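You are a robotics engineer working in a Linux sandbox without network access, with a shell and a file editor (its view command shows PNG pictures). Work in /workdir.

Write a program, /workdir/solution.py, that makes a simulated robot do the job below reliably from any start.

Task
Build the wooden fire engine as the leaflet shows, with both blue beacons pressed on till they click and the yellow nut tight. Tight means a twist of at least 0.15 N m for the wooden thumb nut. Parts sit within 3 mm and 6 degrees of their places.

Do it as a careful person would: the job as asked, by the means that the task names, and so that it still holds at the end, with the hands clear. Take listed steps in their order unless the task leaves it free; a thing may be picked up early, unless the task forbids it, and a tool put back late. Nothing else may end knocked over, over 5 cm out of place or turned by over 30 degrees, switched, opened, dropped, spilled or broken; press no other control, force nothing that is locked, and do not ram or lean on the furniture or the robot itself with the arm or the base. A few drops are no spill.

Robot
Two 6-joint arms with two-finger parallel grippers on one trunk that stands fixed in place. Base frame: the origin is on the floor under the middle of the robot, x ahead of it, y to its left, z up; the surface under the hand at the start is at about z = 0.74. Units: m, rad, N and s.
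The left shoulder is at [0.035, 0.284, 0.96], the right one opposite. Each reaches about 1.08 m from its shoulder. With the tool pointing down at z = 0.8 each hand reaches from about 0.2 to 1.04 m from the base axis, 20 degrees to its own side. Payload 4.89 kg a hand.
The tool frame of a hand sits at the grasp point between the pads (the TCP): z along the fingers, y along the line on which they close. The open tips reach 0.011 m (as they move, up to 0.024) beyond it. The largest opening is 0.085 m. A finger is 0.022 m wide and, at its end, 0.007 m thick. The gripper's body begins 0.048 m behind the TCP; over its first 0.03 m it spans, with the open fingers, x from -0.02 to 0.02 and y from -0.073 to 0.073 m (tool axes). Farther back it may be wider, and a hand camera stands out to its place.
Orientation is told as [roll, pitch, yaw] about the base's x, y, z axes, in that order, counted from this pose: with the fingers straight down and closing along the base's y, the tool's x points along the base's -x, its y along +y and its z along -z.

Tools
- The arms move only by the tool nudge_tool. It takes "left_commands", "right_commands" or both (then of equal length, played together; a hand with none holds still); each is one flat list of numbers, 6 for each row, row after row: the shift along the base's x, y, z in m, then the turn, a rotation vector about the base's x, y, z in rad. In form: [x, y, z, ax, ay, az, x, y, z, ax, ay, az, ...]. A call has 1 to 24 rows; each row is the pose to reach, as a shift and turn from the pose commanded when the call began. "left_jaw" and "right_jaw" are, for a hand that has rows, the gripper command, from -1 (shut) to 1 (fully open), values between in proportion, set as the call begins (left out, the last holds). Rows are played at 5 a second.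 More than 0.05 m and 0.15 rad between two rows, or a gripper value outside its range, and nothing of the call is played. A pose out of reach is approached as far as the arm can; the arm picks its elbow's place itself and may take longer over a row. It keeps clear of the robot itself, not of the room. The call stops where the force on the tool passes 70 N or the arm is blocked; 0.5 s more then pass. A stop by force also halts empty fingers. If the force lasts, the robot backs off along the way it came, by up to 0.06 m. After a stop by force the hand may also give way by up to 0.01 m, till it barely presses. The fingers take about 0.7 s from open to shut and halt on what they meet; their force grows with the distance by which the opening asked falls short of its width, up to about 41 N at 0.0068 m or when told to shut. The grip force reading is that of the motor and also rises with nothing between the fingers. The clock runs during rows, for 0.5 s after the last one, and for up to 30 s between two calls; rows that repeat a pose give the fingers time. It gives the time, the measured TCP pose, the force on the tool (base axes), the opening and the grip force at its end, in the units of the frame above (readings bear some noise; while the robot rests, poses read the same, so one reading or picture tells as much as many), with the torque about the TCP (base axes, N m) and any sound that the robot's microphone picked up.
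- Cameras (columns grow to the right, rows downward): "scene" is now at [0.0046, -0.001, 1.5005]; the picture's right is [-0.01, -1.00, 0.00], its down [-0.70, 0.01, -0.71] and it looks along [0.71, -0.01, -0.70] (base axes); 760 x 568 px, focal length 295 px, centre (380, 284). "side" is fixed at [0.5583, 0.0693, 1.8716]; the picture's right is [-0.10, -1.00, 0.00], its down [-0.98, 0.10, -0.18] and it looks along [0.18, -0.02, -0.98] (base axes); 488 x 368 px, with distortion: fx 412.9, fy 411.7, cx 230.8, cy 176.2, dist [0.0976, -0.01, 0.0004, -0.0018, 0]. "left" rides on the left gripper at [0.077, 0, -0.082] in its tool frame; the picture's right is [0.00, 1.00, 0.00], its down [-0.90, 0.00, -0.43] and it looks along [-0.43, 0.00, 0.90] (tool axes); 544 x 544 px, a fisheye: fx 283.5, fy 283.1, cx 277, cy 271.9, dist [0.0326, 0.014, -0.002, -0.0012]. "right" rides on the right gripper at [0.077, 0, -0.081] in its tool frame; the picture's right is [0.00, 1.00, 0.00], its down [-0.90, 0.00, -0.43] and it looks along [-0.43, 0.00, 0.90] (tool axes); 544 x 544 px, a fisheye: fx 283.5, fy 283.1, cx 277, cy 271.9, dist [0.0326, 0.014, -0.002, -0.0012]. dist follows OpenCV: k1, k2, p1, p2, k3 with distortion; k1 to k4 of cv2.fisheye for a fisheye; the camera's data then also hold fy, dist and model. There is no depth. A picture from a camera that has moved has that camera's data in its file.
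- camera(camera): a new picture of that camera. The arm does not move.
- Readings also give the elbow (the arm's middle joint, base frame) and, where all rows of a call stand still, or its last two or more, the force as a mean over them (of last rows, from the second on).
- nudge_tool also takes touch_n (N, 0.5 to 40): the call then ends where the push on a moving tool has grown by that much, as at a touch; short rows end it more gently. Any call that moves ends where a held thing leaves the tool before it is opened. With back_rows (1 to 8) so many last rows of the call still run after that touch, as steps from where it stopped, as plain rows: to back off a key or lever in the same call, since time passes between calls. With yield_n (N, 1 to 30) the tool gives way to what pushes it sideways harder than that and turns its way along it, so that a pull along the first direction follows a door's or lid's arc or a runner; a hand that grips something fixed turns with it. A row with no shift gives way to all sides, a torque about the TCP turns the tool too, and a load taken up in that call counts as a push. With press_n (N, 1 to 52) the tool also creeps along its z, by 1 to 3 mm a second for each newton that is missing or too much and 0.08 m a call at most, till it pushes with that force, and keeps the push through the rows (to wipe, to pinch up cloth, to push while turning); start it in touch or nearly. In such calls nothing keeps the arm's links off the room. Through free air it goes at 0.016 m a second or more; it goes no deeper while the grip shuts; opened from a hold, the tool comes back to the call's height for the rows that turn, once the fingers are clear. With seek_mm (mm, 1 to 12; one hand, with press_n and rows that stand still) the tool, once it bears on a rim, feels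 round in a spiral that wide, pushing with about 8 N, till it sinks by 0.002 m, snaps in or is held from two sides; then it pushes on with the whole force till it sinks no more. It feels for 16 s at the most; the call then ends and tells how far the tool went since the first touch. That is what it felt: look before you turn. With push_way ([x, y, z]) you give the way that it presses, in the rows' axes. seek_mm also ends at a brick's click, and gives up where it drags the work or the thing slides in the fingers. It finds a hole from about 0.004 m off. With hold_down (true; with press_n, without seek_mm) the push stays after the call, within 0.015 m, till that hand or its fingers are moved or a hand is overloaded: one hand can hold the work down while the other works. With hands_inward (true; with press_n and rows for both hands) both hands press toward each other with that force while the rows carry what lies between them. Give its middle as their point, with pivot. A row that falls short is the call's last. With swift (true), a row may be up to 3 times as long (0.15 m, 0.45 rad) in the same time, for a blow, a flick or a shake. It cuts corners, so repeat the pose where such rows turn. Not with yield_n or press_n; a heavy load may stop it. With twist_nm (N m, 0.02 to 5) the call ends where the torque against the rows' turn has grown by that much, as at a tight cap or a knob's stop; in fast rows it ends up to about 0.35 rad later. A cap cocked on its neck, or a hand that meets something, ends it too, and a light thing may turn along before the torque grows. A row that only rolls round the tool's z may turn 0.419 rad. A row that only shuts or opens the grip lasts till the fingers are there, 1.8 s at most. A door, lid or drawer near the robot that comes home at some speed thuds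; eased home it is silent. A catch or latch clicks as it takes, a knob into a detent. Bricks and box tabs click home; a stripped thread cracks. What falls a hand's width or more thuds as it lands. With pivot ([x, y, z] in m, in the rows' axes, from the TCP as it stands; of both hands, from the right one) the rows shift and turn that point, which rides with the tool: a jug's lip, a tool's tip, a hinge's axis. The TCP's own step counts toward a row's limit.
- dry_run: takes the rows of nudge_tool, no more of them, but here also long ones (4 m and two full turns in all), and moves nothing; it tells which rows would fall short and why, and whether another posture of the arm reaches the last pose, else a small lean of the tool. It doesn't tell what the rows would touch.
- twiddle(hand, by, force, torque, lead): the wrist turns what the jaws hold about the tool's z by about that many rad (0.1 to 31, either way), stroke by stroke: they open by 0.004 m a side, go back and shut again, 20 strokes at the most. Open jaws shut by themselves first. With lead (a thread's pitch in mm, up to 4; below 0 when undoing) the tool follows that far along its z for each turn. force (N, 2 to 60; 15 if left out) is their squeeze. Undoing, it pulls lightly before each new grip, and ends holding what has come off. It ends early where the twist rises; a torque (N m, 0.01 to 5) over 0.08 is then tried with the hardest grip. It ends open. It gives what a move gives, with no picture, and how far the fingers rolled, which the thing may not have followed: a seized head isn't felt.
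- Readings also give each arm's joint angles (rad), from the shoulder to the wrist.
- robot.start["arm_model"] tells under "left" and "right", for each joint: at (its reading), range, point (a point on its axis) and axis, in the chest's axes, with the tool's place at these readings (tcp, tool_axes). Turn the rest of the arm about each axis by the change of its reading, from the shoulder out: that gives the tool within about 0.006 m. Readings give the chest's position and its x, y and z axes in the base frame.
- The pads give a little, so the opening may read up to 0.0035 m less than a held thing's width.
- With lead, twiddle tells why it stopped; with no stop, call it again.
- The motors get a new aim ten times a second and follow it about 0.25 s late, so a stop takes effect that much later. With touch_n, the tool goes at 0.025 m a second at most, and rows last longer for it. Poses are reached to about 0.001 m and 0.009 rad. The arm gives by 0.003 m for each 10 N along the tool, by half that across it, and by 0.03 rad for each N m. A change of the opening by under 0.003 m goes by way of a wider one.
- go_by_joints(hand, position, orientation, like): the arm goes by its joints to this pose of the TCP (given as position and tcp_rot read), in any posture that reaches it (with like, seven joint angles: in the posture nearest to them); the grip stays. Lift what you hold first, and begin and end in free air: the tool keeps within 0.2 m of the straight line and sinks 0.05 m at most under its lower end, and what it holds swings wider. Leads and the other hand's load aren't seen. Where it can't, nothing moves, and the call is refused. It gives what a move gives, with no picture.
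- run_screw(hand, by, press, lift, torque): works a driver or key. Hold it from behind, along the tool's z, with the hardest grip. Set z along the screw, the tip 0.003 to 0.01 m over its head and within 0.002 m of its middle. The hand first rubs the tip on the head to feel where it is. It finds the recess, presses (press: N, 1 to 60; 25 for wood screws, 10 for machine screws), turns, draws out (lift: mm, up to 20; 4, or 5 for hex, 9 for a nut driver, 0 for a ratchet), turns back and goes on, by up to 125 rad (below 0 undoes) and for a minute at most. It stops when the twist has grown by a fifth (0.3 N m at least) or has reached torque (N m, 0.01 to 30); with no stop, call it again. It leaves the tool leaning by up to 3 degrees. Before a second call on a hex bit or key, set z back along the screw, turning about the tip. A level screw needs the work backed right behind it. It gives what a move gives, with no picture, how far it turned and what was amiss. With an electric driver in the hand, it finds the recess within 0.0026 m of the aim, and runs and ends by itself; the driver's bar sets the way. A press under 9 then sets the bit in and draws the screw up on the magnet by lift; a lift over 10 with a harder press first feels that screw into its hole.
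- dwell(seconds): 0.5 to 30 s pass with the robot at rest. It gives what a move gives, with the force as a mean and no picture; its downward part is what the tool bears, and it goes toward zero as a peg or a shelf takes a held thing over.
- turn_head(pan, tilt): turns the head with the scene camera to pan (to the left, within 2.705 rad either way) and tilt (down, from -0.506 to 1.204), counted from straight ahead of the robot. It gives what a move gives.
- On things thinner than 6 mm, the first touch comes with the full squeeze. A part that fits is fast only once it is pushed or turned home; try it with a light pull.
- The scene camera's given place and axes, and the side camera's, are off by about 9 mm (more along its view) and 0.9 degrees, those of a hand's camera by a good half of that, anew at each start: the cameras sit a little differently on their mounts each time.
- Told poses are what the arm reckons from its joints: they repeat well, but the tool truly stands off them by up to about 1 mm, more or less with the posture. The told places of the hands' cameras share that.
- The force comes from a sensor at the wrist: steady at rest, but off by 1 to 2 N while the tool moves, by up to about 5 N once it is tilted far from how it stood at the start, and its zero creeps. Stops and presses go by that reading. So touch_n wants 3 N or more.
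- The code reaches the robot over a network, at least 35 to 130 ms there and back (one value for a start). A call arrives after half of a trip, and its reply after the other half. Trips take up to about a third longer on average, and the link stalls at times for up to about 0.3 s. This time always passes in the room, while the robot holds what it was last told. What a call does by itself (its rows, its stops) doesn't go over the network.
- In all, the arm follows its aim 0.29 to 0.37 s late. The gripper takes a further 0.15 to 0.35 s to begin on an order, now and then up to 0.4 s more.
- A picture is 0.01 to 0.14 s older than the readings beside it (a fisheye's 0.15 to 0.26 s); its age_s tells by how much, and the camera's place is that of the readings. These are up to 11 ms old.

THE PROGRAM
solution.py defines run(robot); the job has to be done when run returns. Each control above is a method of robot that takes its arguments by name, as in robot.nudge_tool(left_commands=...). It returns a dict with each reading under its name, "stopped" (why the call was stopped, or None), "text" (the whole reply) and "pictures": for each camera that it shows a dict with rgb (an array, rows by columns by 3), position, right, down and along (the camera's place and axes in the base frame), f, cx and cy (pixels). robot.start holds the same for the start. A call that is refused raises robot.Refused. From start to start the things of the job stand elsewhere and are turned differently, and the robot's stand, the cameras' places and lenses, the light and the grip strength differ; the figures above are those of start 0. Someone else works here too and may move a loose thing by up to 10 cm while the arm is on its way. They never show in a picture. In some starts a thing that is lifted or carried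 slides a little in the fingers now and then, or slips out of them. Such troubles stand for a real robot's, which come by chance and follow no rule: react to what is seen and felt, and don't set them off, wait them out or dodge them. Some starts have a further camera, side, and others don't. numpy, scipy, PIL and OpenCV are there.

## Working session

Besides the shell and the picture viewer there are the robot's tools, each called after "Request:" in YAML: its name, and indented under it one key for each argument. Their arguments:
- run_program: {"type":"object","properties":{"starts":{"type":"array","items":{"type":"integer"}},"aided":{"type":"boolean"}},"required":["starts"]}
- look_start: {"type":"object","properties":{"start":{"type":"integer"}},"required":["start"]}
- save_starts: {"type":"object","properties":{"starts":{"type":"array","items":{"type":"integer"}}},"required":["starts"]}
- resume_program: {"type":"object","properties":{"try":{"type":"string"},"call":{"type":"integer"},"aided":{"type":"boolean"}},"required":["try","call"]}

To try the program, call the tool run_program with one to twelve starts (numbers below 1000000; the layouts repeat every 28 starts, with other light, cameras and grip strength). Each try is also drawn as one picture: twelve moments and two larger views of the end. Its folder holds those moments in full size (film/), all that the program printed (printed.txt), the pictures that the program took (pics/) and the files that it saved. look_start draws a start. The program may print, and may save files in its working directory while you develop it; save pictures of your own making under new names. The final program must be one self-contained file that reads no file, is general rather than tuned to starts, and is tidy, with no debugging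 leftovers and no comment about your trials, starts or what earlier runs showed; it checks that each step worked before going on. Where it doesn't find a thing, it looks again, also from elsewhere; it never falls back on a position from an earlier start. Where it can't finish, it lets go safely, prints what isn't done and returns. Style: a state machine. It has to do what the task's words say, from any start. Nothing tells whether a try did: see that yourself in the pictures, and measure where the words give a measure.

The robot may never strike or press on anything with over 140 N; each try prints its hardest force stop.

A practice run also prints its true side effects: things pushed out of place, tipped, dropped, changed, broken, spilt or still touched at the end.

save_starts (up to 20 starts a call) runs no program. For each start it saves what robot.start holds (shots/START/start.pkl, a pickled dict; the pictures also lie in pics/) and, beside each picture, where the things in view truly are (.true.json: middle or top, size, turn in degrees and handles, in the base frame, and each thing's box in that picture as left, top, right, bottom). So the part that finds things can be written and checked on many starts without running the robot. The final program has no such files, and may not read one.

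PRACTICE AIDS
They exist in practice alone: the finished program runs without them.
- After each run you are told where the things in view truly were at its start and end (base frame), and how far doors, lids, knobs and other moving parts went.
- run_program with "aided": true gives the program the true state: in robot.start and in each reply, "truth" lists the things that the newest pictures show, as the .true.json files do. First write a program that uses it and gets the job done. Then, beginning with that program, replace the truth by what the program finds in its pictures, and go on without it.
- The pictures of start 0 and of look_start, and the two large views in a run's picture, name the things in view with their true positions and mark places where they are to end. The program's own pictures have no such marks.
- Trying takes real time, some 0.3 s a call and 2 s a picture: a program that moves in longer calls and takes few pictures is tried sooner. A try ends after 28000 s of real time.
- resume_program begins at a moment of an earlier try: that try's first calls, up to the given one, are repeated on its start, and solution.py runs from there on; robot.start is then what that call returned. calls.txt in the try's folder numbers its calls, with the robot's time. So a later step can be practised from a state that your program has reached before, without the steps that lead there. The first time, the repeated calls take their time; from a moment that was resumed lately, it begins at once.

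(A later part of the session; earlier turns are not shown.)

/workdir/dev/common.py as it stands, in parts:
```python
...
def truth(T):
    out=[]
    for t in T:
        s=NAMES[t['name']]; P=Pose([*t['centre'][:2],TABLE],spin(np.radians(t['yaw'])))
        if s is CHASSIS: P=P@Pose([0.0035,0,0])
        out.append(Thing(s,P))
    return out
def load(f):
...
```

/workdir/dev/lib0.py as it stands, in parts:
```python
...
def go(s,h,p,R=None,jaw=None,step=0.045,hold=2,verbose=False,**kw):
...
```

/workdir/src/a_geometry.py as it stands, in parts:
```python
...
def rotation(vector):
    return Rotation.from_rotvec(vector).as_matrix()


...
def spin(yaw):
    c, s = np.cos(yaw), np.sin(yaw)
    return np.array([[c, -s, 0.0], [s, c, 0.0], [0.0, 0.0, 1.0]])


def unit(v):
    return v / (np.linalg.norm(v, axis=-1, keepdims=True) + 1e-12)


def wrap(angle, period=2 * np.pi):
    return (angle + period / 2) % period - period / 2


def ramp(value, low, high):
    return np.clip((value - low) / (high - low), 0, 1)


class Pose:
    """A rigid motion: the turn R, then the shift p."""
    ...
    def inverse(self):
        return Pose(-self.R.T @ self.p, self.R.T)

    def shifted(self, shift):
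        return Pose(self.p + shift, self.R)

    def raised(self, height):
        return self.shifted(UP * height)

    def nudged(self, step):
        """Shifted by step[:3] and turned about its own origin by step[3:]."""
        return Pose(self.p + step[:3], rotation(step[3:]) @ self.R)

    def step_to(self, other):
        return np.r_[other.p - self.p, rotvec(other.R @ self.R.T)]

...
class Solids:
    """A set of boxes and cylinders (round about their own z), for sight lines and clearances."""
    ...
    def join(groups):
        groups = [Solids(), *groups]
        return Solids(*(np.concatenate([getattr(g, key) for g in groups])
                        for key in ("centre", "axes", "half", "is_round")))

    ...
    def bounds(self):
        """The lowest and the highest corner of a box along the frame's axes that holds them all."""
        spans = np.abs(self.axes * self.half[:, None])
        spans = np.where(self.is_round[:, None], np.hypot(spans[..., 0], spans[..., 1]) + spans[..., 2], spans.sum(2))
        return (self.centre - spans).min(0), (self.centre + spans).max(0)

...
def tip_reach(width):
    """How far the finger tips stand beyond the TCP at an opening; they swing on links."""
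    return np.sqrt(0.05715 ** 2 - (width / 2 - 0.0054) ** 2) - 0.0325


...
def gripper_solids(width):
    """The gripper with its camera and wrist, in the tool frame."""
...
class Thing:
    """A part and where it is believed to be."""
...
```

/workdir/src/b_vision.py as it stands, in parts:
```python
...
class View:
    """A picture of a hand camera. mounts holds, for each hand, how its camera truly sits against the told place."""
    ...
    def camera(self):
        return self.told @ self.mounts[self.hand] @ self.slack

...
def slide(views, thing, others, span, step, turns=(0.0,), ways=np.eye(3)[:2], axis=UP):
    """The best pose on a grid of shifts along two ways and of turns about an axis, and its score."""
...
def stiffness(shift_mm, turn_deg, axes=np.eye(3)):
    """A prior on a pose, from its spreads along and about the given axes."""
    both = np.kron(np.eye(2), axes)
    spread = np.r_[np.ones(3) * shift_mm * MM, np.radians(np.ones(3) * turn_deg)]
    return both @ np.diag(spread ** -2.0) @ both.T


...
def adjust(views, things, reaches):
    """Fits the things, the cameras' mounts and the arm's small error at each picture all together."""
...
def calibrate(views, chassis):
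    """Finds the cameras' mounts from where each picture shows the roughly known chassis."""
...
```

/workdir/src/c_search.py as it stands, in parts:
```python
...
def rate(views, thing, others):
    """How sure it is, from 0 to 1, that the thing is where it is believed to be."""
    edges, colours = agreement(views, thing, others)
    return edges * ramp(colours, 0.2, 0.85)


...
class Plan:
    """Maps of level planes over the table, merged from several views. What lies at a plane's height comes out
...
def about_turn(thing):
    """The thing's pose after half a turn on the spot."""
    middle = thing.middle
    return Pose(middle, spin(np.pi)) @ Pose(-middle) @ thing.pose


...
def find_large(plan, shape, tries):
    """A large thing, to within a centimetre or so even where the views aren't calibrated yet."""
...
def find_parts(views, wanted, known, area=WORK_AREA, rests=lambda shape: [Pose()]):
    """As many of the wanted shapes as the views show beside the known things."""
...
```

```bash
cd /workdir && export OMP_NUM_THREADS=1 && cat > src/d_planner.py <<'E'
# ------------------------------------------------------------------------------------------------ the arms

DOWN = np.diag([-1.0, 1.0, -1.0])  # the tool's axes at no roll, pitch and yaw
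MOST_STRETCH, MOST_ROLL = 0.808, 2.98


def posture(hand, p, R):
    """For tool poses: the distance from the shoulder to the wrist, and the angles of the first and the last joint."""
    side, z = SIDE[hand], R[..., 2]
    wrist = p - 0.242 * z - (0.06, 0.42 * side, 0.96)
    bearing = np.arctan2(wrist[..., 1], wrist[..., 0]) + side * np.arcsin(0.134 / np.hypot(wrist[..., 0], wrist[..., 1]))
    out = np.stack([np.cos(bearing), np.sin(bearing), 0 * bearing], -1)
    fifth = unit(np.cross(z, np.cross(UP, out)))
    wrist = wrist - 0.1 * fifth
    roll = np.arctan2((np.cross(fifth, R[..., 0]) * z).sum(-1), -(fifth * R[..., 0]).sum(-1))
    return np.hypot((wrist * out).sum(-1), wrist[..., 2]), -side * bearing, side * roll


def in_reach(hand, p, R):
    """Whether the arm gets to the tool poses and stays clear of the other, parked one."""
    stretch, _, roll = posture(hand, p, R)
    own_side = SIDE[hand] * (p - 0.242 * R[..., 2])[..., 1] > -0.27
    return (stretch < MOST_STRETCH) & (stretch > 0.3) & (np.abs(roll) < MOST_ROLL) & own_side


def tool_axes(tilt_x, tilt_y, yaw):
    return rotation([tilt_x, tilt_y, 0]) @ spin(yaw) @ DOWN


def attitude(hand, pose):
    """The inverse of tool_axes, with the yaw counted as the last joint has to go."""
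    axis = np.cross(-UP, pose.R[:, 2])
    tilt = unit(axis) * np.arctan2(np.linalg.norm(axis), -pose.R[2, 2])
    _, first, last = posture(hand, pose.p, pose.R)
    near = SIDE[hand] * (last - first)
    return np.r_[tilt[:2], near + wrap(Pose(R=rotation(-tilt) @ pose.R @ DOWN).yaw - near)]


def between(hand, start, end, pace=0.04, turn_pace=0.12):
    """Tool poses on the straight way from start (left out) to end that keep within the last joint's range."""
    a, b = attitude(hand, start), attitude(hand, end)
    count = int(max(np.linalg.norm(end.p - start.p) / pace, np.linalg.norm(b - a) / turn_pace)) + 1
    return [Pose(start.p + f * (end.p - start.p), tool_axes(*(a + f * (b - a)))) for f in np.arange(1, count + 1) / count]


# -------------------------------------------------------------------------------------------------- planning

ROOMY, TIGHT = 9 * MM, 1.5 * MM  # a gap that is as good as any, and the least that is tried


class Space:
    """The things that stand in the way, as a cloud of points."""

    def __init__(self, things):
        self.points = np.vstack([np.zeros((0, 3))] + [thing.pose(thing.shape.cloud) for thing in things])

    def gap(self, solids, pose, shifts=np.zeros((1, 3)), enough=ROOMY):
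        """The least gap round the solids at the pose, over all the shifts."""
        low, high = solids.at(pose).bounds()
        low, high = low + shifts.min(0) - enough, high + shifts.max(0) + enough
        near = self.points[((self.points > low) & (self.points < high)).all(1)]
        return solids.gap(pose.inverse()((near - shifts[:, None]).reshape(-1, 3)), enough)


def along(way, spacing=0.012):
    return np.linspace(np.zeros(3), way, int(np.linalg.norm(way) / spacing) + 2)


Grasp = namedtuple("Grasp", "tool width cost")   # tool: its pose in the part's frame
Transfer = namedtuple("Transfer", "hand grasp source goal opening slide cost")


@functools.lru_cache(maxsize=None)
def grasps(shape):
    """The ways to hold a part by two opposite sides, leaving out those that its symmetry repeats."""
    length, breadth, height = shape.size
    pad = np.array(list(itertools.product(np.linspace(-0.01, 0.01, 6), [0], np.linspace(-0.037, -0.001, 19))))
    floors = {FIGURE: (0.012, 0.028)}.get(shape, (0.0022,) if height < 0.022 else (height - 0.022, height - 0.013))
    found = []
    for quarter in range({1: 4, 2: 2}.get(shape.turns, 1)):
        width, face = (length, breadth) if quarter % 2 == 0 else (breadth, length)
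        offsets = [0] if shape.turns in (0, 6) else [o for o in (0, -.01, .01, -.02, .02, -.04, .04) if abs(o) < face / 2 - .007]
        for lean, floor, offset in itertools.product(range(-35, 56, 5), floors, offsets):
            axes = rotation([0, np.radians(lean), 0]) @ DOWN
            tip = UP * (floor + 0.011 * abs(axes[2, 0]))
            patch = tip + pad @ axes.T
            tip[0] = offset - patch[patch[:, 2] < height, 0].mean()
            tool = Pose(R=spin((quarter + 1) * np.pi / 2)) @ Pose(tip - tip_reach(width) * axes[:, 2], axes)
            body = gripper_solids(width + 0.008)
            if body.at(tool).bounds()[0][2] > TIGHT and body.gap(tool.inverse()(shape.cloud), ROOMY) > 3 * MM:
                awkward = ((lean - 12) / 22) ** 2 + (offset / 0.014) ** 2 + 0.4 * (floor > floors[0])
                found.append(Grasp(tool, width, awkward))
    return found


def symmetries(shape):
    count = shape.turns or 24
    return [Pose(R=spin(2 * np.pi * k / count)) for k in range(count)]


def crampedness(gap):
    return np.inf if gap < TIGHT else 4 * ((ROOMY - gap) / (ROOMY - TIGHT)) ** 2


def way_out(thing, space):
    """The shortest level shift after which the thing can be lifted freely, or None."""
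    solids, pose = thing.shape.solids, thing.pose
    now = space.gap(solids, pose, enough=3 * MM)
    for length in (0, 0.004, 0.008, 0.014, 0.022, 0.032, 0.045, 0.06):
        ways = [spin(k * np.pi / 12)[:, 0] * length for k in range(24 if length else 1)]
        gaps = [space.gap(solids, pose.shifted(way), along(UP * 0.05)) for way in ways]
        for k in np.argsort(gaps)[::-1]:
            if gaps[k] > 3 * MM and space.gap(solids, pose, along(ways[k], 0.004)) > now - 0.5 * MM:
                return ways[k]
    return None


def plan_transfer(thing, goals, sink, space, hands=HANDS, surcharge=None, most=14.0):
    """The best way to take the thing to one of the goal poses, coming down by sink at the last; or None."""
    slide_out = way_out(thing, space)
    if slide_out is None or not goals:
        return None
    options = list(itertools.product(hands, grasps(thing.shape)))
    sources = [thing.pose @ turn for turn in symmetries(thing.shape)]

    def first_costs(poses, rise):
        """Infinite where an option is out of reach at a pose; and the last joint's angles."""
        p, R = np.array([pose.p for pose in poses]), np.array([pose.R for pose in poses])
        costs, rolls = [], []
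        for hand in hands:
            tool_p = p + np.einsum("nij,gj->gni", R, [grasp.tool.p for grasp in grasps(thing.shape)])
            tool_R = np.einsum("nij,gjk->gnik", R, [grasp.tool.R for grasp in grasps(thing.shape)])
            good = (np.abs(tool_R[..., 2, 1]) < 0.1) & (tool_R[..., 2, 2] < -0.5)
            good &= in_reach(hand, tool_p, tool_R) & in_reach(hand, tool_p + UP * rise, tool_R)
            stretch, _, roll = posture(hand, tool_p + UP * rise, tool_R)
            costs.append(np.where(good, ramp(stretch, 0.79, 0.81) + 2 * ramp(np.abs(roll), 2.85, 3.0), np.inf))
            rolls.append(roll)
        return np.vstack(costs), np.vstack(rolls)

    @functools.lru_cache(maxsize=None)
    def picking(grasp, k):
        tool, shut = sources[k] @ grasp.tool, gripper_solids(grasp.width)
        if shut.at(tool).bounds()[0][2] < TABLE + TIGHT:
            return np.inf, 0
        least = space.gap(shut, tool, np.vstack([along(slide_out), slide_out + along(UP * 0.04)]))
        best = (np.inf, 0)
        for spare, cost in ((0.016, 0), (0.011, 0.2), (0.007, 0.7)) if least > TIGHT else ():
            opening = min(grasp.width + spare, 0.085)
            if cost < best[0]:
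                gap = space.gap(gripper_solids(opening), tool, along(UP * 0.04, 0.02))
                best = min(best, (cost + crampedness(min(gap, least)), opening))
        return best

    @functools.lru_cache(maxsize=None)
    def placing(grasp, k):
        tool, body = goals[k] @ grasp.tool, gripper_solids(min(grasp.width + LET_GO, 0.085))
        if space.gap(body, tool) < TIGHT:
            return np.inf
        return crampedness(space.gap(body, tool.raised(4 * MM), along(UP * sink, 0.02)))

    (pick, pick_roll), (place, place_roll) = first_costs(sources, 0.08), first_costs(goals, sink + 0.02)
    place = place + (0 if surcharge is None else surcharge)
    base = (np.array([grasp.cost for _, grasp in options])[:, None, None]
            + 0.2 * np.abs(pick_roll[:, :, None] - place_roll[:, None]))
    tried = set()
    while True:
        total = base + pick[:, :, None] + place[:, None]
        o, i, j = np.unravel_index(total.argmin(), total.shape)
        hand, grasp = options[o]
        if total[o, i, j] > most:
            return None
        if ("pick", o, i) not in tried:
            tried.add(("pick", o, i))
            pick[o, i] += picking(grasp, i)[0]
        elif ("place", o, j) not in tried:
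            tried.add(("place", o, j))
            place[o, j] += placing(grasp, j)
        else:
            return Transfer(hand, grasp, sources[i], goals[j], picking(grasp, i)[1], slide_out, total[o, i, j])


LET_GO = 0.008  # by how much the fingers open to let go of a part

Step = namedtuple("Step", "shape seat sink")


def leaflet_step(shape, x, y, z, entry):
    """A part, its seat on the chassis and the height at which it first meets its dowel or hole, in mm."""
    return Step(shape, Pose(np.array([x, y, z]) * MM), (entry - z) * MM)


STEPS = (leaflet_step(CAB, CAB_X - 20, 0, BED, 121),
         leaflet_step(FIGURE, CAB_X - 36, 0, BED, 62),
         leaflet_step(WALL, CAB_X, 0, 62, 121),
         leaflet_step(ROOF, CAB_X - 18, 0, 100, 121),
         leaflet_step(BEACON, CAB_X, 16, 111, 121),
         leaflet_step(BEACON, CAB_X, -16, 111, 121),
         leaflet_step(TANK, POST_X + 18, 0, BED, 108),
         leaflet_step(LOCKER, SCREW_X - 18, 0, BED, 119),
         leaflet_step(DECK, POST_X + 52, 0, 72, 119),
         leaflet_step(REST, POST_X, 0, 82, 108),
         leaflet_step(RING, SCREW_X, 0, 82, 119),
         leaflet_step(LADDER, POST_X + 52, 0, 96, 119),
         leaflet_step(NUT, SCREW_X, 0, 108, 119),
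         leaflet_step(REEL, REEL_X, 0, BED, 66),
         leaflet_step(FIGURE, STAND_X, 0, 28, BED))
E
cat >> dev/common.py <<'E'
def layout(s):
    import json
    T={}
    for c in ['scene','side','left','right']:
        try: d=json.load(open(f'/workdir/shots/{s}/pics/000_{c}.true.json'))
        except: continue
        for t in d['things']: T[(t['name'],tuple(t['centre']))]=t
    T=truth(T.values()); ch=[t for t in T if t.shape is CHASSIS][0]
    loose=[t for t in T if t is not ch]
    x=max([1.02]+[t.pose.p[0]+t.shape.size[:2].max()/2+.005 for t in loose if abs(t.pose.p[1]-ch.pose.p[1])<.23])
    return ch,loose,[Thing(LEAFLET,Pose([x,ch.pose.p[1],TABLE]))]
def lean_of(g): return int(round(np.degrees(np.arcsin(g.tool.R[2,0]))))
E
cat > dev/plan.py <<'E'
from common import *
print({s.name:len(grasps(s)) for s in set(STOCK)})
for s in range(28):
    ch,loose,fix=layout(s); done=[]; out=[]; t0=time.time()
    for st in STEPS:
        goals=[ch.pose@st.seat@t for t in symmetries(st.shape)]; R=[]
        for t in loose:
            if t.shape is st.shape:
                r=plan_transfer(t,goals,st.sink,Space([ch]+fix+done+[o for o in loose if o is not t])); R.append((r.cost if r else 99,r,t))
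        if not R: out.append('?'); continue
        c,r,t=min(R,key=lambda x:x[0])
        out.append('%s:%s'%(st.shape.name[-4:],'NONE' if r is None else '%s%d/%.1f%s'%(r.hand[0],lean_of(r.grasp),c,'S' if r.slide.any() else '')))
        loose.remove(t); done.append(Thing(st.shape,goals[0]))
    print(s,'%.0fs'%(time.time()-t0),' '.join(out),flush=True)
E
python dev/plan.py
```

```text
{'ladder': 133, 'hose reel': 38, 'deck board': 133, 'locker': 380, 'cab roof': 380, 'ladder rest': 76, 'nut': 19, 'cab wall': 228, 'cab block': 760, 'beacon': 19, 'water tank': 380, 'turntable ring': 19, 'firefighter': 38}
0 2s lock:l15/1.3 hter:l10/0.8 wall:r-30/4.5 roof:l10/0.5 acon:l10/0.4 acon:l10/0.3 tank:r10/0.1 cker:r10/0.0 oard:r10/0.2 rest:l10/0.2 ring:r10/0.1 dder:r50/13.1S nut:r15/0.1 reel:r15/0.2 hter:r15/0.0
1 2s lock:l15/0.5 hter:l10/0.8 wall:l10/0.1 roof:NONE acon:l10/0.4 acon:l10/0.7 tank:r30/1.7 cker:l10/0.2 oard:l10/0.2 rest:l-20/2.5 ring:r10/0.2 dder:l10/0.2 nut:l15/0.1 reel:r15/0.2 hter:r20/0.8
2 1s lock:l20/0.7 hter:l10/0.8 wall:r10/0.3 roof:l10/0.6 acon:l15/0.5 acon:l25/0.7 tank:r10/0.1 cker:r25/0.4 oard:r10/0.1 rest:r15/0.3 ring:r10/0.1 dder:NONE nut:l30/1.4 reel:r15/0.2 hter:r10/0.0
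3 2s lock:l20/0.6 hter:r10/1.2 wall:l20/0.7 roof:l10/1.3 acon:r10/0.3 acon:l10/0.3 tank:r10/0.3 cker:r10/0.3 oard:r5/2.2 rest:l20/1.4 ring:r10/0.1 dder:r10/0.3S nut:r5/0.3 reel:r15/0.2 hter:r15/0.3
4 1s lock:l15/1.1 hter:l10/0.8 wall:l10/0.1 roof:l10/0.2 acon:l10/0.4 acon:l10/0.4 tank:l25/0.9 cker:r20/0.5 oard:r25/0.4 rest:NONE ring:NONE dder:r25/0.5S nut:r15/0.1 reel:r15/0.2 hter:r15/0.3
5 1s lock:l20/1.4 hter:r10/1.2 wall:l25/0.5 roof:l10/0.4 acon:l15/0.4 acon:l10/0.4 tank:r10/0.3 cker:r10/0.1 oard:r0/0.5 rest:l25/2.0 ring:r10/0.1 dder:l35/5.6 nut:r25/0.7 reel:r15/0.2 hter:NONE
6 1s lock:NONE hter:r10/1.4 wall:r10/0.3 roof:l10/0.2 acon:r10/0.3 acon:r10/0.4 tank:r10/0.3 cker:r10/0.2 oard:r10/0.2 rest:l25/1.9 ring:r10/0.1 dder:r10/0.1 nut:l30/1.4 reel:r15/0.2 hter:NONE
7 2s lock:l15/0.6 hter:l10/0.8 wall:l10/0.0 roof:l10/0.0 acon:l10/0.4 acon:l25/0.8 tank:l10/0.1 cker:r15/0.1 oard:r20/0.3 rest:l10/0.2 ring:l15/0.1 dder:l20/1.6 nut:NONE reel:r15/0.2 hter:l25/1.1
8 2s lock:l15/0.5 hter:l10/0.8 wall:l10/0.3 roof:l15/0.6 acon:l10/0.4 acon:l10/0.3 tank:r40/3.5 cker:r25/1.2 oard:r-25/3.5 rest:NONE ring:r10/0.2 dder:l10/0.2 nut:l15/0.1 reel:r15/0.2 hter:r10/0.0
9 2s lock:l5/1.7 hter:l10/0.8 wall:l15/0.1 roof:l15/0.5 acon:l10/0.4 acon:l10/0.4 tank:l10/0.4 cker:r25/0.4 oard:r30/1.6 rest:l10/0.2 ring:l15/0.1 dder:NONE nut:l15/0.1 reel:r15/0.2 hter:l15/0.5
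10 2s lock:NONE hter:l10/0.8 wall:r15/0.2 roof:l15/1.3 acon:r10/0.4 acon:l10/0.3 tank:r10/0.2 cker:r10/0.3 oard:r10/0.8 rest:r15/0.2 ring:r10/0.1 dder:r10/0.0 nut:r10/0.4 reel:r10/4.1 hter:r10/0.0
11 3s lock:l30/5.4 hter:l20/1.1 wall:r20/0.2 roof:NONE acon:r15/0.4 acon:l45/5.0 tank:r10/0.2 cker:r5/0.4 oard:r10/0.2 rest:r15/0.3 ring:NONE dder:r10/0.4 nut:r30/1.6 reel:r15/0.2 hter:r10/0.0
12 2s lock:l15/0.9 hter:l30/1.6 wall:l10/0.1 roof:l10/0.8 acon:l10/0.4 acon:r15/0.4 tank:r15/0.1 cker:r10/0.2 oard:r40/3.0 rest:l10/0.2 ring:r10/0.2 dder:l20/0.4 nut:r35/3.8 reel:r15/1.3 hter:r10/0.0
13 4s lock:l15/1.0 hter:l10/0.8 wall:l10/0.3 roof:l10/0.1 acon:l10/0.4 acon:NONE tank:l15/0.1 cker:r10/0.2 oard:NONE rest:l10/0.3 ring:r10/0.2 dder:r40/6.8 nut:NONE reel:r15/0.2 hter:r10/0.0
14 1s lock:NONE hter:l20/1.0 wall:NONE roof:l40/3.0 acon:r10/0.3 acon:r10/0.3 tank:r10/0.4 cker:r10/0.3 oard:r20/0.3S rest:NONE ring:NONE dder:r25/0.5 nut:l35/1.7 reel:r15/0.2 hter:r25/1.2
15 1s lock:l15/1.1 hter:l10/0.8 wall:l10/0.2 roof:l15/0.9 acon:l10/0.4 acon:l35/1.6 tank:l10/0.1 cker:r15/0.3 oard:NONE rest:l10/0.3 ring:r10/0.2 dder:r20/2.1 nut:r15/0.1 reel:r15/0.2 hter:r10/0.0
16 1s lock:l5/2.3 hter:l10/0.8 wall:l10/0.2 roof:NONE acon:l10/0.4 acon:l10/0.4 tank:r25/0.7 cker:r15/0.2 oard:r20/1.1 rest:l10/0.5 ring:r10/0.2 dder:l15/0.2 nut:l15/0.2 reel:r15/0.3 hter:r10/0.0
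17 2s lock:l15/1.0 hter:l10/0.8 wall:l10/0.0 roof:l20/0.9 acon:l10/0.4 acon:l15/0.7 tank:r15/1.0 cker:r10/0.3 oard:r30/1.7 rest:l15/0.3 ring:l10/0.1 dder:r10/9.2S nut:l10/0.3 reel:r15/0.2 hter:l15/0.1
18 1s lock:l35/2.3 hter:l15/0.8 wall:r25/0.5 roof:l10/3.1 acon:r15/0.6 acon:l15/0.5 tank:r15/0.4 cker:r25/2.1S oard:r10/0.0 rest:NONE ring:r15/0.2 dder:r10/0.2 nut:l40/1.8 reel:r15/0.3 hter:r15/0.1
19 1s lock:l20/0.6 hter:l10/0.8 wall:l25/0.4 roof:l15/0.6 acon:r10/0.4 acon:l10/0.3 tank:r15/0.1 cker:r10/0.2 oard:r10/0.0 rest:r30/1.3 ring:r10/0.1 dder:r-5/0.9S nut:r15/0.3 reel:r15/0.2 hter:r30/1.3
20 2s lock:l-15/2.4 hter:l10/0.8 wall:l40/5.7 roof:l15/0.6 acon:r10/0.4 acon:l10/0.3 tank:r20/0.3 cker:r10/0.3 oard:r10/0.1 rest:l25/5.3 ring:r10/0.2 dder:r10/0.3 nut:r10/0.3 reel:r15/0.2 hter:r10/2.2
21 1s lock:l20/1.4 hter:l10/0.8 wall:l20/1.2 roof:l10/0.0 acon:r10/0.3 acon:l30/3.2 tank:r10/0.3 cker:r10/0.0 oard:r10/0.0 rest:l20/1.4 ring:r10/0.1 dder:r10/0.1 nut:NONE reel:r15/0.2 hter:r10/0.0
22 1s lock:l20/0.7 hter:l10/0.8 wall:l10/0.2 roof:l10/0.1 acon:l10/0.4 acon:l10/0.4 tank:r20/1.7 cker:r15/0.1 oard:r-15/2.1 rest:l5/0.5 ring:r10/0.2 dder:r20/0.5 nut:l20/0.5 reel:r15/0.2 hter:l20/0.7
23 1s lock:l15/0.5 hter:l10/0.8 wall:l10/0.1 roof:l10/0.2 acon:l10/0.4 acon:l10/0.3 tank:r40/3.2 cker:l25/0.4 oard:r30/0.8 rest:l15/0.1 ring:r15/0.2 dder:l10/0.0 nut:r15/0.2 reel:r15/0.2 hter:l20/0.5
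24 1s lock:l0/1.7 hter:l10/0.8 wall:l10/0.3 roof:l10/0.2 acon:l10/0.3 acon:r10/0.3 tank:r10/0.2 cker:r10/0.3 oard:r10/0.3S rest:l10/0.3 ring:r10/0.1 dder:r10/0.3 nut:l20/0.5 reel:r20/0.5 hter:l30/1.8
25 1s lock:NONE hter:l10/0.8 wall:l15/0.3 roof:l10/0.7 acon:l10/0.3 acon:l10/0.5 tank:r30/2.8 cker:r10/0.1 oard:r10/0.0 rest:l20/1.2 ring:r10/0.1 dder:r10/0.1 nut:l25/0.8 reel:r15/0.2 hter:r10/0.0
26 1s lock:l15/0.7 hter:l10/0.8 wall:l10/0.0 roof:l10/0.2 acon:l10/0.4 acon:l10/0.4 tank:r25/0.4 cker:r15/0.2 oard:l10/0.3 rest:l10/0.3 ring:l15/0.1 dder:l15/0.1 nut:l25/1.3 reel:r15/0.2 hter:l20/2.2
27 3s lock:l25/1.6 hter:r10/0.8 wall:l10/0.3 roof:l10/0.6 acon:l10/0.3 acon:l10/0.3 tank:r10/0.2 cker:r20/0.3 oard:r10/0.1 rest:r15/0.2 ring:l15/0.1 dder:l25/9.2S nut:l40/4.1 reel:r15/0.2 hter:r10/0.0/workdir/src/a_geometry.py:183: RuntimeWarning: invalid value encountered in sqrt
  return np.sqrt(0.05715 ** 2 - (width / 2 - 0.0054) ** 2) - 0.0325
```

```bash
cd /workdir && export OMP_NUM_THREADS=1 && python - <<'E'
p='src/d_planner.py'; s=open(p).read()
s=s.replace('''        offsets = [0] if shape''','''        if width > 0.08:
            continue
        offsets = [0] if shape''')
s=s.replace('''LET_GO = 0.008''','''def route(hand, start, end, body, space):
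    """Tool poses that lead up from start, over everything and down to end; or None.

    body is what rides with the tool. Where turning on the spot is cramped, the way bends toward the robot.
    """
    ways = itertools.product(np.arange(0, 0.3, 0.02), (0, 0.06, 0.14))
    for rise, pull in sorted(ways, key=sum):
        z = max(start.p[2], end.p[2]) + rise
        tops = [pose.raised(z - pose.p[2]) for pose in (start, end)]
        stops = [tops[0], *(top.shifted([-pull, 0, 0]) for top in tops if pull), tops[1]]
        level = [pose for a, b in zip(stops, stops[1:]) for pose in between(hand, a, b)]
        if all(posture(hand, pose.p, pose.R)[0] < MOST_STRETCH + 0.006 and body.at(pose).bounds()[0][2] > TABLE + 0.012
               and space.gap(body, pose, enough=0.014) >= 0.014 for pose in level):
            return between(hand, start, tops[0]) + level + between(hand, tops[1], end)
    return None


LET_GO = 0.008''')
open(p,'w').write(s)
E
cat > src/e_rig.py <<'E'
# ------------------------------------------------------------------------------------------------- the robot

class Rig:
    """The robot's controls, in terms of poses."""

    def __init__(self, robot):
        self.robot, self.state = robot, robot.start
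        self.mounts = {hand: Pose() for hand in HANDS}

    def tool(self, hand):
        turn = Rotation.from_euler("xyz", self.state[hand + "_tcp_rot"]).as_matrix()
        return Pose(self.state[hand + "_position"], turn @ DOWN)

    def width(self, hand):
        return self.state[hand + "_width"]

    def force(self, hand):
        return np.array(self.state[hand + "_contact_force"])

    def torque(self, hand):
        return np.array(self.state[hand + "_ft_torque"])

    def play(self, hand, poses, width=None, **options):
        """Runs through the tool poses, and returns why it stopped short or None."""
        if width is not None:
            options[hand + "_jaw"] = float(np.clip(width / 0.0425 - 1, -1, 1))
        for k in range(0, len(poses), 24):
            rows = np.array([self.tool(hand).step_to(pose) for pose in poses[k:k + 24]])
            rows[:, :3] = rows[:, :3].round(3)  # the arm takes its aim in whole mm
            self.state = self.robot.nudge_tool(**{hand + "_commands": rows.ravel().tolist()}, **options)
            if self.state["stopped"]:
                break
        return self.state["stopped"]

    def move(self, hand, pose, pace=0.04, rest=0, **options):
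        """Goes straight to the pose, by pace a row, and rests there for some rows."""
        return self.play(hand, between(hand, self.tool(hand), pose, pace) + [pose] * rest, **options)

    def stay(self, hand, rows, **options):
        return self.play(hand, [self.tool(hand)] * rows, **options)

    def look(self, hand):
        picture = self.robot.camera(camera=hand)["pictures"][hand]
        return View(picture, hand, self.tool(hand), self.width(hand), self.mounts)
E
cat > dev/harness.py <<'E'


# ---- development harness
import pickle, time, os, sys
np.set_printoptions(precision=2, suppress=True, linewidth=200)
SHAPES = {s.name: s for s in (*STOCK, CHASSIS, LEAFLET, CARTON)}


class Spy:
    """Counts and logs the calls."""
    def __init__(self, robot, n=0):
        self.r, self.n, self.start, self.Refused, self.truth = robot, n, robot.start, robot.Refused, robot.start.get('truth')
        self.f = open('log.txt', 'w'); self.pics = 0
        global SPY; SPY = self
    def __getattr__(self, name):
        def call(**kw):
            r = getattr(self.r, name)(**kw); self.n += 1
            if r.get('truth'): self.truth = r['truth']
            if name == 'camera':
                self.pics += 1; log('#%d camera %s' % (self.n, kw['camera'])); return r
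            hs = [h for h in HANDS if h + '_commands' in kw or kw.get('hand') == h] or HANDS
            extra = {k: v for k, v in r.items() if not k.startswith(('left', 'right', 'chest', 'head')) and k not in ('text', 'clock', 'truth', 'pictures', 'stopped')}
            for h in hs:
                log('#%d %.1f %s rows%d' % (self.n, r['clock'], h[0], len(kw.get(h + '_commands', [])) // 6), {k: (round(v, 3) if isinstance(v, float) else v) for k, v in kw.items() if 'commands' not in k} or '',
                    r[h + '_position'], r[h + '_tcp_rot'], 'F', r[h + '_contact_force'], 'T', r[h + '_ft_torque'], 'w', r[h + '_width'], r[h + '_gripper_force'], r['stopped'] or '', extra or '')
            return r
        return call


def log(*a):
    print(*a, file=SPY.f, flush=True)


class Pk(pickle.Pickler):
    def persistent_id(self, o):
        if isinstance(o, Shape): return ('s', o.name)
        if isinstance(o, Spy): return ('r', '')
        if isinstance(o, type) and globals().get(o.__name__) is o and o.__module__ == Pose.__module__: return ('c', o.__name__)


class Up(pickle.Unpickler):
    def persistent_load(self, k):
        return SHAPES[k[1]] if k[0] == 's' else globals().get('SPY') if k[0] == 'r' else globals()[k[1]]


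def dump(o, f):
    with open(f, 'wb') as g: Pk(g).dump(o)


def undump(f):
    return Up(open(f, 'rb')).load()
E
cat > dev/x1.py <<'E'


def survey(rig):
    V = []
    park = lambda h: Pose([0.5, 0.5 * SIDE[h], 1.08], DOWN)
    rig.move('right', park('right'))
    for h in HANDS:
        sg = SIDE[h]
        for x, y, z, lean, yaw in ((.76, .52, 1, 0, 0), (.78, .30, .99, 0, 1.1), (.80, .10, 1, 0, -.2), (.86, .24, .99, 0, -1.57), (.88, .08, 1, .3, -2.9), (.96, .32, 1, .35, -2.8), (.97, .56, 1, .35, -2.6)):
            rig.move(h, Pose([x, y * sg, z], tool_axes(0, -lean, yaw * sg)), rest=2); V.append(rig.look(h))
        if h == 'left':
            ch = find_large(Plan(V, [], cell=5 * MM), CHASSIS, 3); c = ch.pose.p
        for dx, dy, lean, yaw in ((-.01, .12, .3, -3.0), (0, .1, .3, -1.57), (-.02, .1, .2, 0)):
            rig.move(h, Pose([c[0] + dx, c[1] + dy * sg, 0.92], tool_axes(-.4 * lean * sg, -lean, yaw * sg)), rest=2); V.append(rig.look(h))
        rig.move(h, park(h))
    calibrate(V, ch)
    plan = Plan(V, [ch], np.array([[ch.pose.p[0], -.78], [1.36, .78]]), cell=5 * MM)
    fix = [t for t in (find_large(plan, LEAFLET, 6), find_large(plan, CARTON, 8)) if t]
    loose = find_parts(V, list(STOCK), [ch] + fix)
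    adjust(V, [ch] + loose, (4, 2.5, 2))
    print(len(loose), [(t.shape.name, t.pose.p) for t in fix])
    return ch, fix, loose


def bring(rig, ch, fix, loose, done, st):
    goals = [ch.pose @ st.seat @ t for t in symmetries(st.shape)]
    R = [(plan_transfer(t, goals, st.sink, Space([ch] + fix + done + [o for o in loose if o is not t])), t) for t in loose if t.shape is st.shape]
    job, part = min([x for x in R if x[0]], key=lambda x: x[0].cost)
    h = job.hand; others = [ch] + fix + done + [o for o in loose if o is not part]; space = Space(others)
    seat = ch.pose.inverse() @ job.goal
    log('=====', st.shape.name, h, job.cost, 'lean', np.degrees(np.arcsin(job.grasp.tool.R[2, 0])))
    if rig.tool(OTHER[h]).p[0] > .55:
        rig.move(OTHER[h], rig.tool(OTHER[h]).shifted([-.03, 0, .04])); rig.move(OTHER[h], Pose([0.5, -0.5 * SIDE[h], 1.08], DOWN))
    part.pose = job.source
    pick = part.pose @ job.grasp.tool
    way = route(h, rig.tool(h), pick.raised(part.shape.size[2] + 0.025), gripper_solids(0.085), Space(others + [part]))
    rig.play(h, way + way[-1:] * 2, width=0.085)
    v = rig.look(h); old = part.pose
    fit([v], part, others, stiffness((20, 20, .3), (.1, .1, 20 if part.shape.turns else .1)))
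    log('refit', old.step_to(part.pose) * 1000, rate([v], part, others), rate([v], Thing(part.shape, about_turn(part)), others))
    pick = part.pose @ job.grasp.tool
    rig.move(h, pick.raised(part.shape.size[2] + .02), rest=3, width=job.opening)
    rig.move(h, pick, 0.004, touch_n=4)
    rig.stay(h, 5, width=0)
    held = rig.tool(h).inverse() @ part.pose
    nominal = job.grasp.tool.inverse(); d = nominal.step_to(held); log('held-nominal', d * 1000)
    held = nominal.nudged(d * (1, 0, 1, 0, 1, 0))
    if job.slide.any(): rig.move(h, pick.shifted(job.slide + UP * .001), 0.005)
    rig.move(h, pick.shifted(job.slide + UP * .03), 0.01, rest=2)

    def see(rest):
        nonlocal held
        v = rig.look(h); part.pose = rig.tool(h) @ held
        fit([v], part, rest, stiffness((2, .7, 2), (1, 3, 1), v.tool.R), anchor=v.tool @ nominal)
        new = v.tool.inverse() @ part.pose
        log('  in hand', held.step_to(new) * 1000, 'vs nominal', nominal.step_to(new) * 1000, '%.2f' % rate([v], part, rest)); held = new
        return v
    see(others)
    body = Solids.join([gripper_solids(job.grasp.width), part.shape.solids.at(held)])
    way = route(h, rig.tool(h), job.goal.raised(st.sink + .005) @ held.inverse(), body, space)
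    rig.play(h, way + way[-1:] * 2)
    for k in range(3):
        v = see(others); old = ch.pose
        fit([v], ch, [part] + done + [o for o in loose if o is not part], stiffness((5, 5, 1), (.2, .2, 3)))
        for t in done: t.pose = ch.pose @ old.inverse() @ t.pose
        want = (ch.pose @ seat).raised(st.sink + .004)
        e = part.pose.step_to(want)
        log('  chassis', old.step_to(ch.pose) * 1000, 'z %.4f' % ch.pose.p[2], 'err', e * 1000)
        if k and np.hypot(*e[:2]) < .0006: break
        rig.move(h, want @ held.inverse(), rest=2)
    depth = lambda: ((ch.pose @ seat).inverse() @ rig.tool(h) @ held).p * 1000
    if not rig.move(h, rig.tool(h).raised(-.010), 0.001, touch_n=3):
        log('  entered', depth())
        rig.move(h, rig.tool(h).raised(-depth()[2] / 1000 - .008), 0.002, touch_n=4)
    log('  depth', depth()); rig.stay(h, 2); log('  depth', depth()); see(others); log('  depth', depth())
    print(st.shape.name, depth(), SPY.n)
    return job, part, held, seat, depth


def run(robot):
    rig = Rig(Spy(robot))
    ch, fix, loose = survey(rig); done = []
    for k, st in enumerate(STEPS[:13]):
        dump((rig, ch, fix, loose, done), 'at_%d_%d.pkl' % (k, SPY.n))
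        job, part, held, seat, depth = bring(rig, ch, fix, loose, done, st); h = job.hand
        if st.shape is NUT:
            dump((rig, ch, fix, loose, done, job, part, held, seat), 'nut_%d.pkl' % SPY.n); return
        if st.shape is BEACON:
            for n in (6, 10, 15, 20, 26, 32):
                rig.stay(h, 6, press_n=n, push_way=[0, 0, -1]); log('  depth', depth())
                if 'click' in rig.state['text']: log(rig.state['text']); break
        elif depth()[2] > 4: return
        rig.stay(h, 4, width=job.grasp.width + LET_GO)
        rig.move(h, rig.tool(h).raised(st.sink + .03), 0.015, rest=2)
        loose.remove(part); part.pose = ch.pose @ seat
        v = rig.look(h); t = Thing(part.shape, part.pose); fit([v], t, [ch] + done + loose, stiffness(3, 3))
        log('  seen', part.pose.step_to(t.pose) * 1000, '%.2f' % rate([v], t, [ch] + done + loose))
        log([(t['name'], t['centre'], t['yaw'], t['foot_top_z']) for t in SPY.truth if np.linalg.norm(t['centre'] - part.middle) < .012 or 'chassis' in t['name']])
        done.append(part)
E
cat src/[a-e]_*.py dev/harness.py dev/x1.py > solution.py && python -c "import solution"
```

```text
(no output)
```

Request:
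run_program:
  starts: [26]
  aided: true

```text
start 26: the program ran to its end; ended at 241 s after 117 calls; force stops 0; side effects: fe roof is still touched; picture: runs/007_start26/film.png
truly, at the start (base frame, m): fire engine chassis middle [0.865, 0.03, 0.808], turned -90.0 degrees; cab block middle [0.672, 0.134, 0.753], turned -165.0 degrees; cab wall middle [0.928, 0.456, 0.759], turned -74.0 degrees; cab roof middle [0.98, 0.341, 0.745], turned -17.0 degrees; firefighter figure middle [0.759, 0.447, 0.77], turned -151.0 degrees; firefighter figure middle [0.952, 0.043, 0.77], turned 158.0 degrees; water tank block middle [0.996, -0.268, 0.758], turned -123.0 degrees; locker block middle [0.768, -0.417, 0.758], turned 30.0 degrees; deck board middle [0.726, -0.076, 0.745], turned -13.0 degrees; ladder rest middle [0.707, 0.355, 0.747], turned 61.0 degrees; turntable ring middle [0.706, -0.22, 0.747], turned 167.0 degrees; toy ladder middle [0.778, 0.198, 0.746], turned 90.0 degrees; hose reel middle [0.729, 0.029, 0.753], turned -171.0 degrees; blue beacon middle [0.915, 0.263, 0.75], turned -26.0 degrees; blue beacon middle [0.699, 0.234, 0.75], turned 153.0 degrees; wooden thumb nut middle [0.936, 0.184, 0.748], turned -54.0 degrees
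truly, at the end (base frame, m): fire engine chassis middle [0.865, 0.029, 0.808], turned -90.0 degrees; cab block middle [0.865, 0.137, 0.789], turned -90.0 degrees; cab wall middle [0.865, 0.117, 0.821], turned -90.0 degrees; cab roof middle [0.865, 0.136, 0.867], turned -90.0 degrees; firefighter figure middle [0.865, 0.153, 0.806], turned -166.0 degrees; firefighter figure middle [0.952, 0.043, 0.77], turned 158.0 degrees; water tank block middle [0.996, -0.268, 0.758], turned -123.0 degrees; locker block middle [0.768, -0.417, 0.758], turned 30.0 degrees; deck board middle [0.726, -0.076, 0.745], turned -13.0 degrees; ladder rest middle [0.707, 0.355, 0.747], turned 61.0 degrees; turntable ring middle [0.706, -0.22, 0.747], turned 167.0 degrees; toy ladder middle [0.778, 0.198, 0.746], turned 90.0 degrees; hose reel middle [0.729, 0.029, 0.753], turned -171.0 degrees; blue beacon middle [0.915, 0.263, 0.75], turned -26.0 degrees; blue beacon middle [0.699, 0.234, 0.75], turned 153.0 degrees; wooden thumb nut middle [0.936, 0.184, 0.748], turned -54.0 degrees
15 [('leaflet', array([1.04, 0.05, 0.74])), ('carton', array([1.19, 0.5 , 0.74]))]
cab block [-0.23 -0.49  0.35] 59
firefighter [ 0.84 -4.41  3.4 ] 80
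cab wall [-0.3  -0.39  0.78] 100
cab roof [-0.58 -0.19 21.19] 117
```

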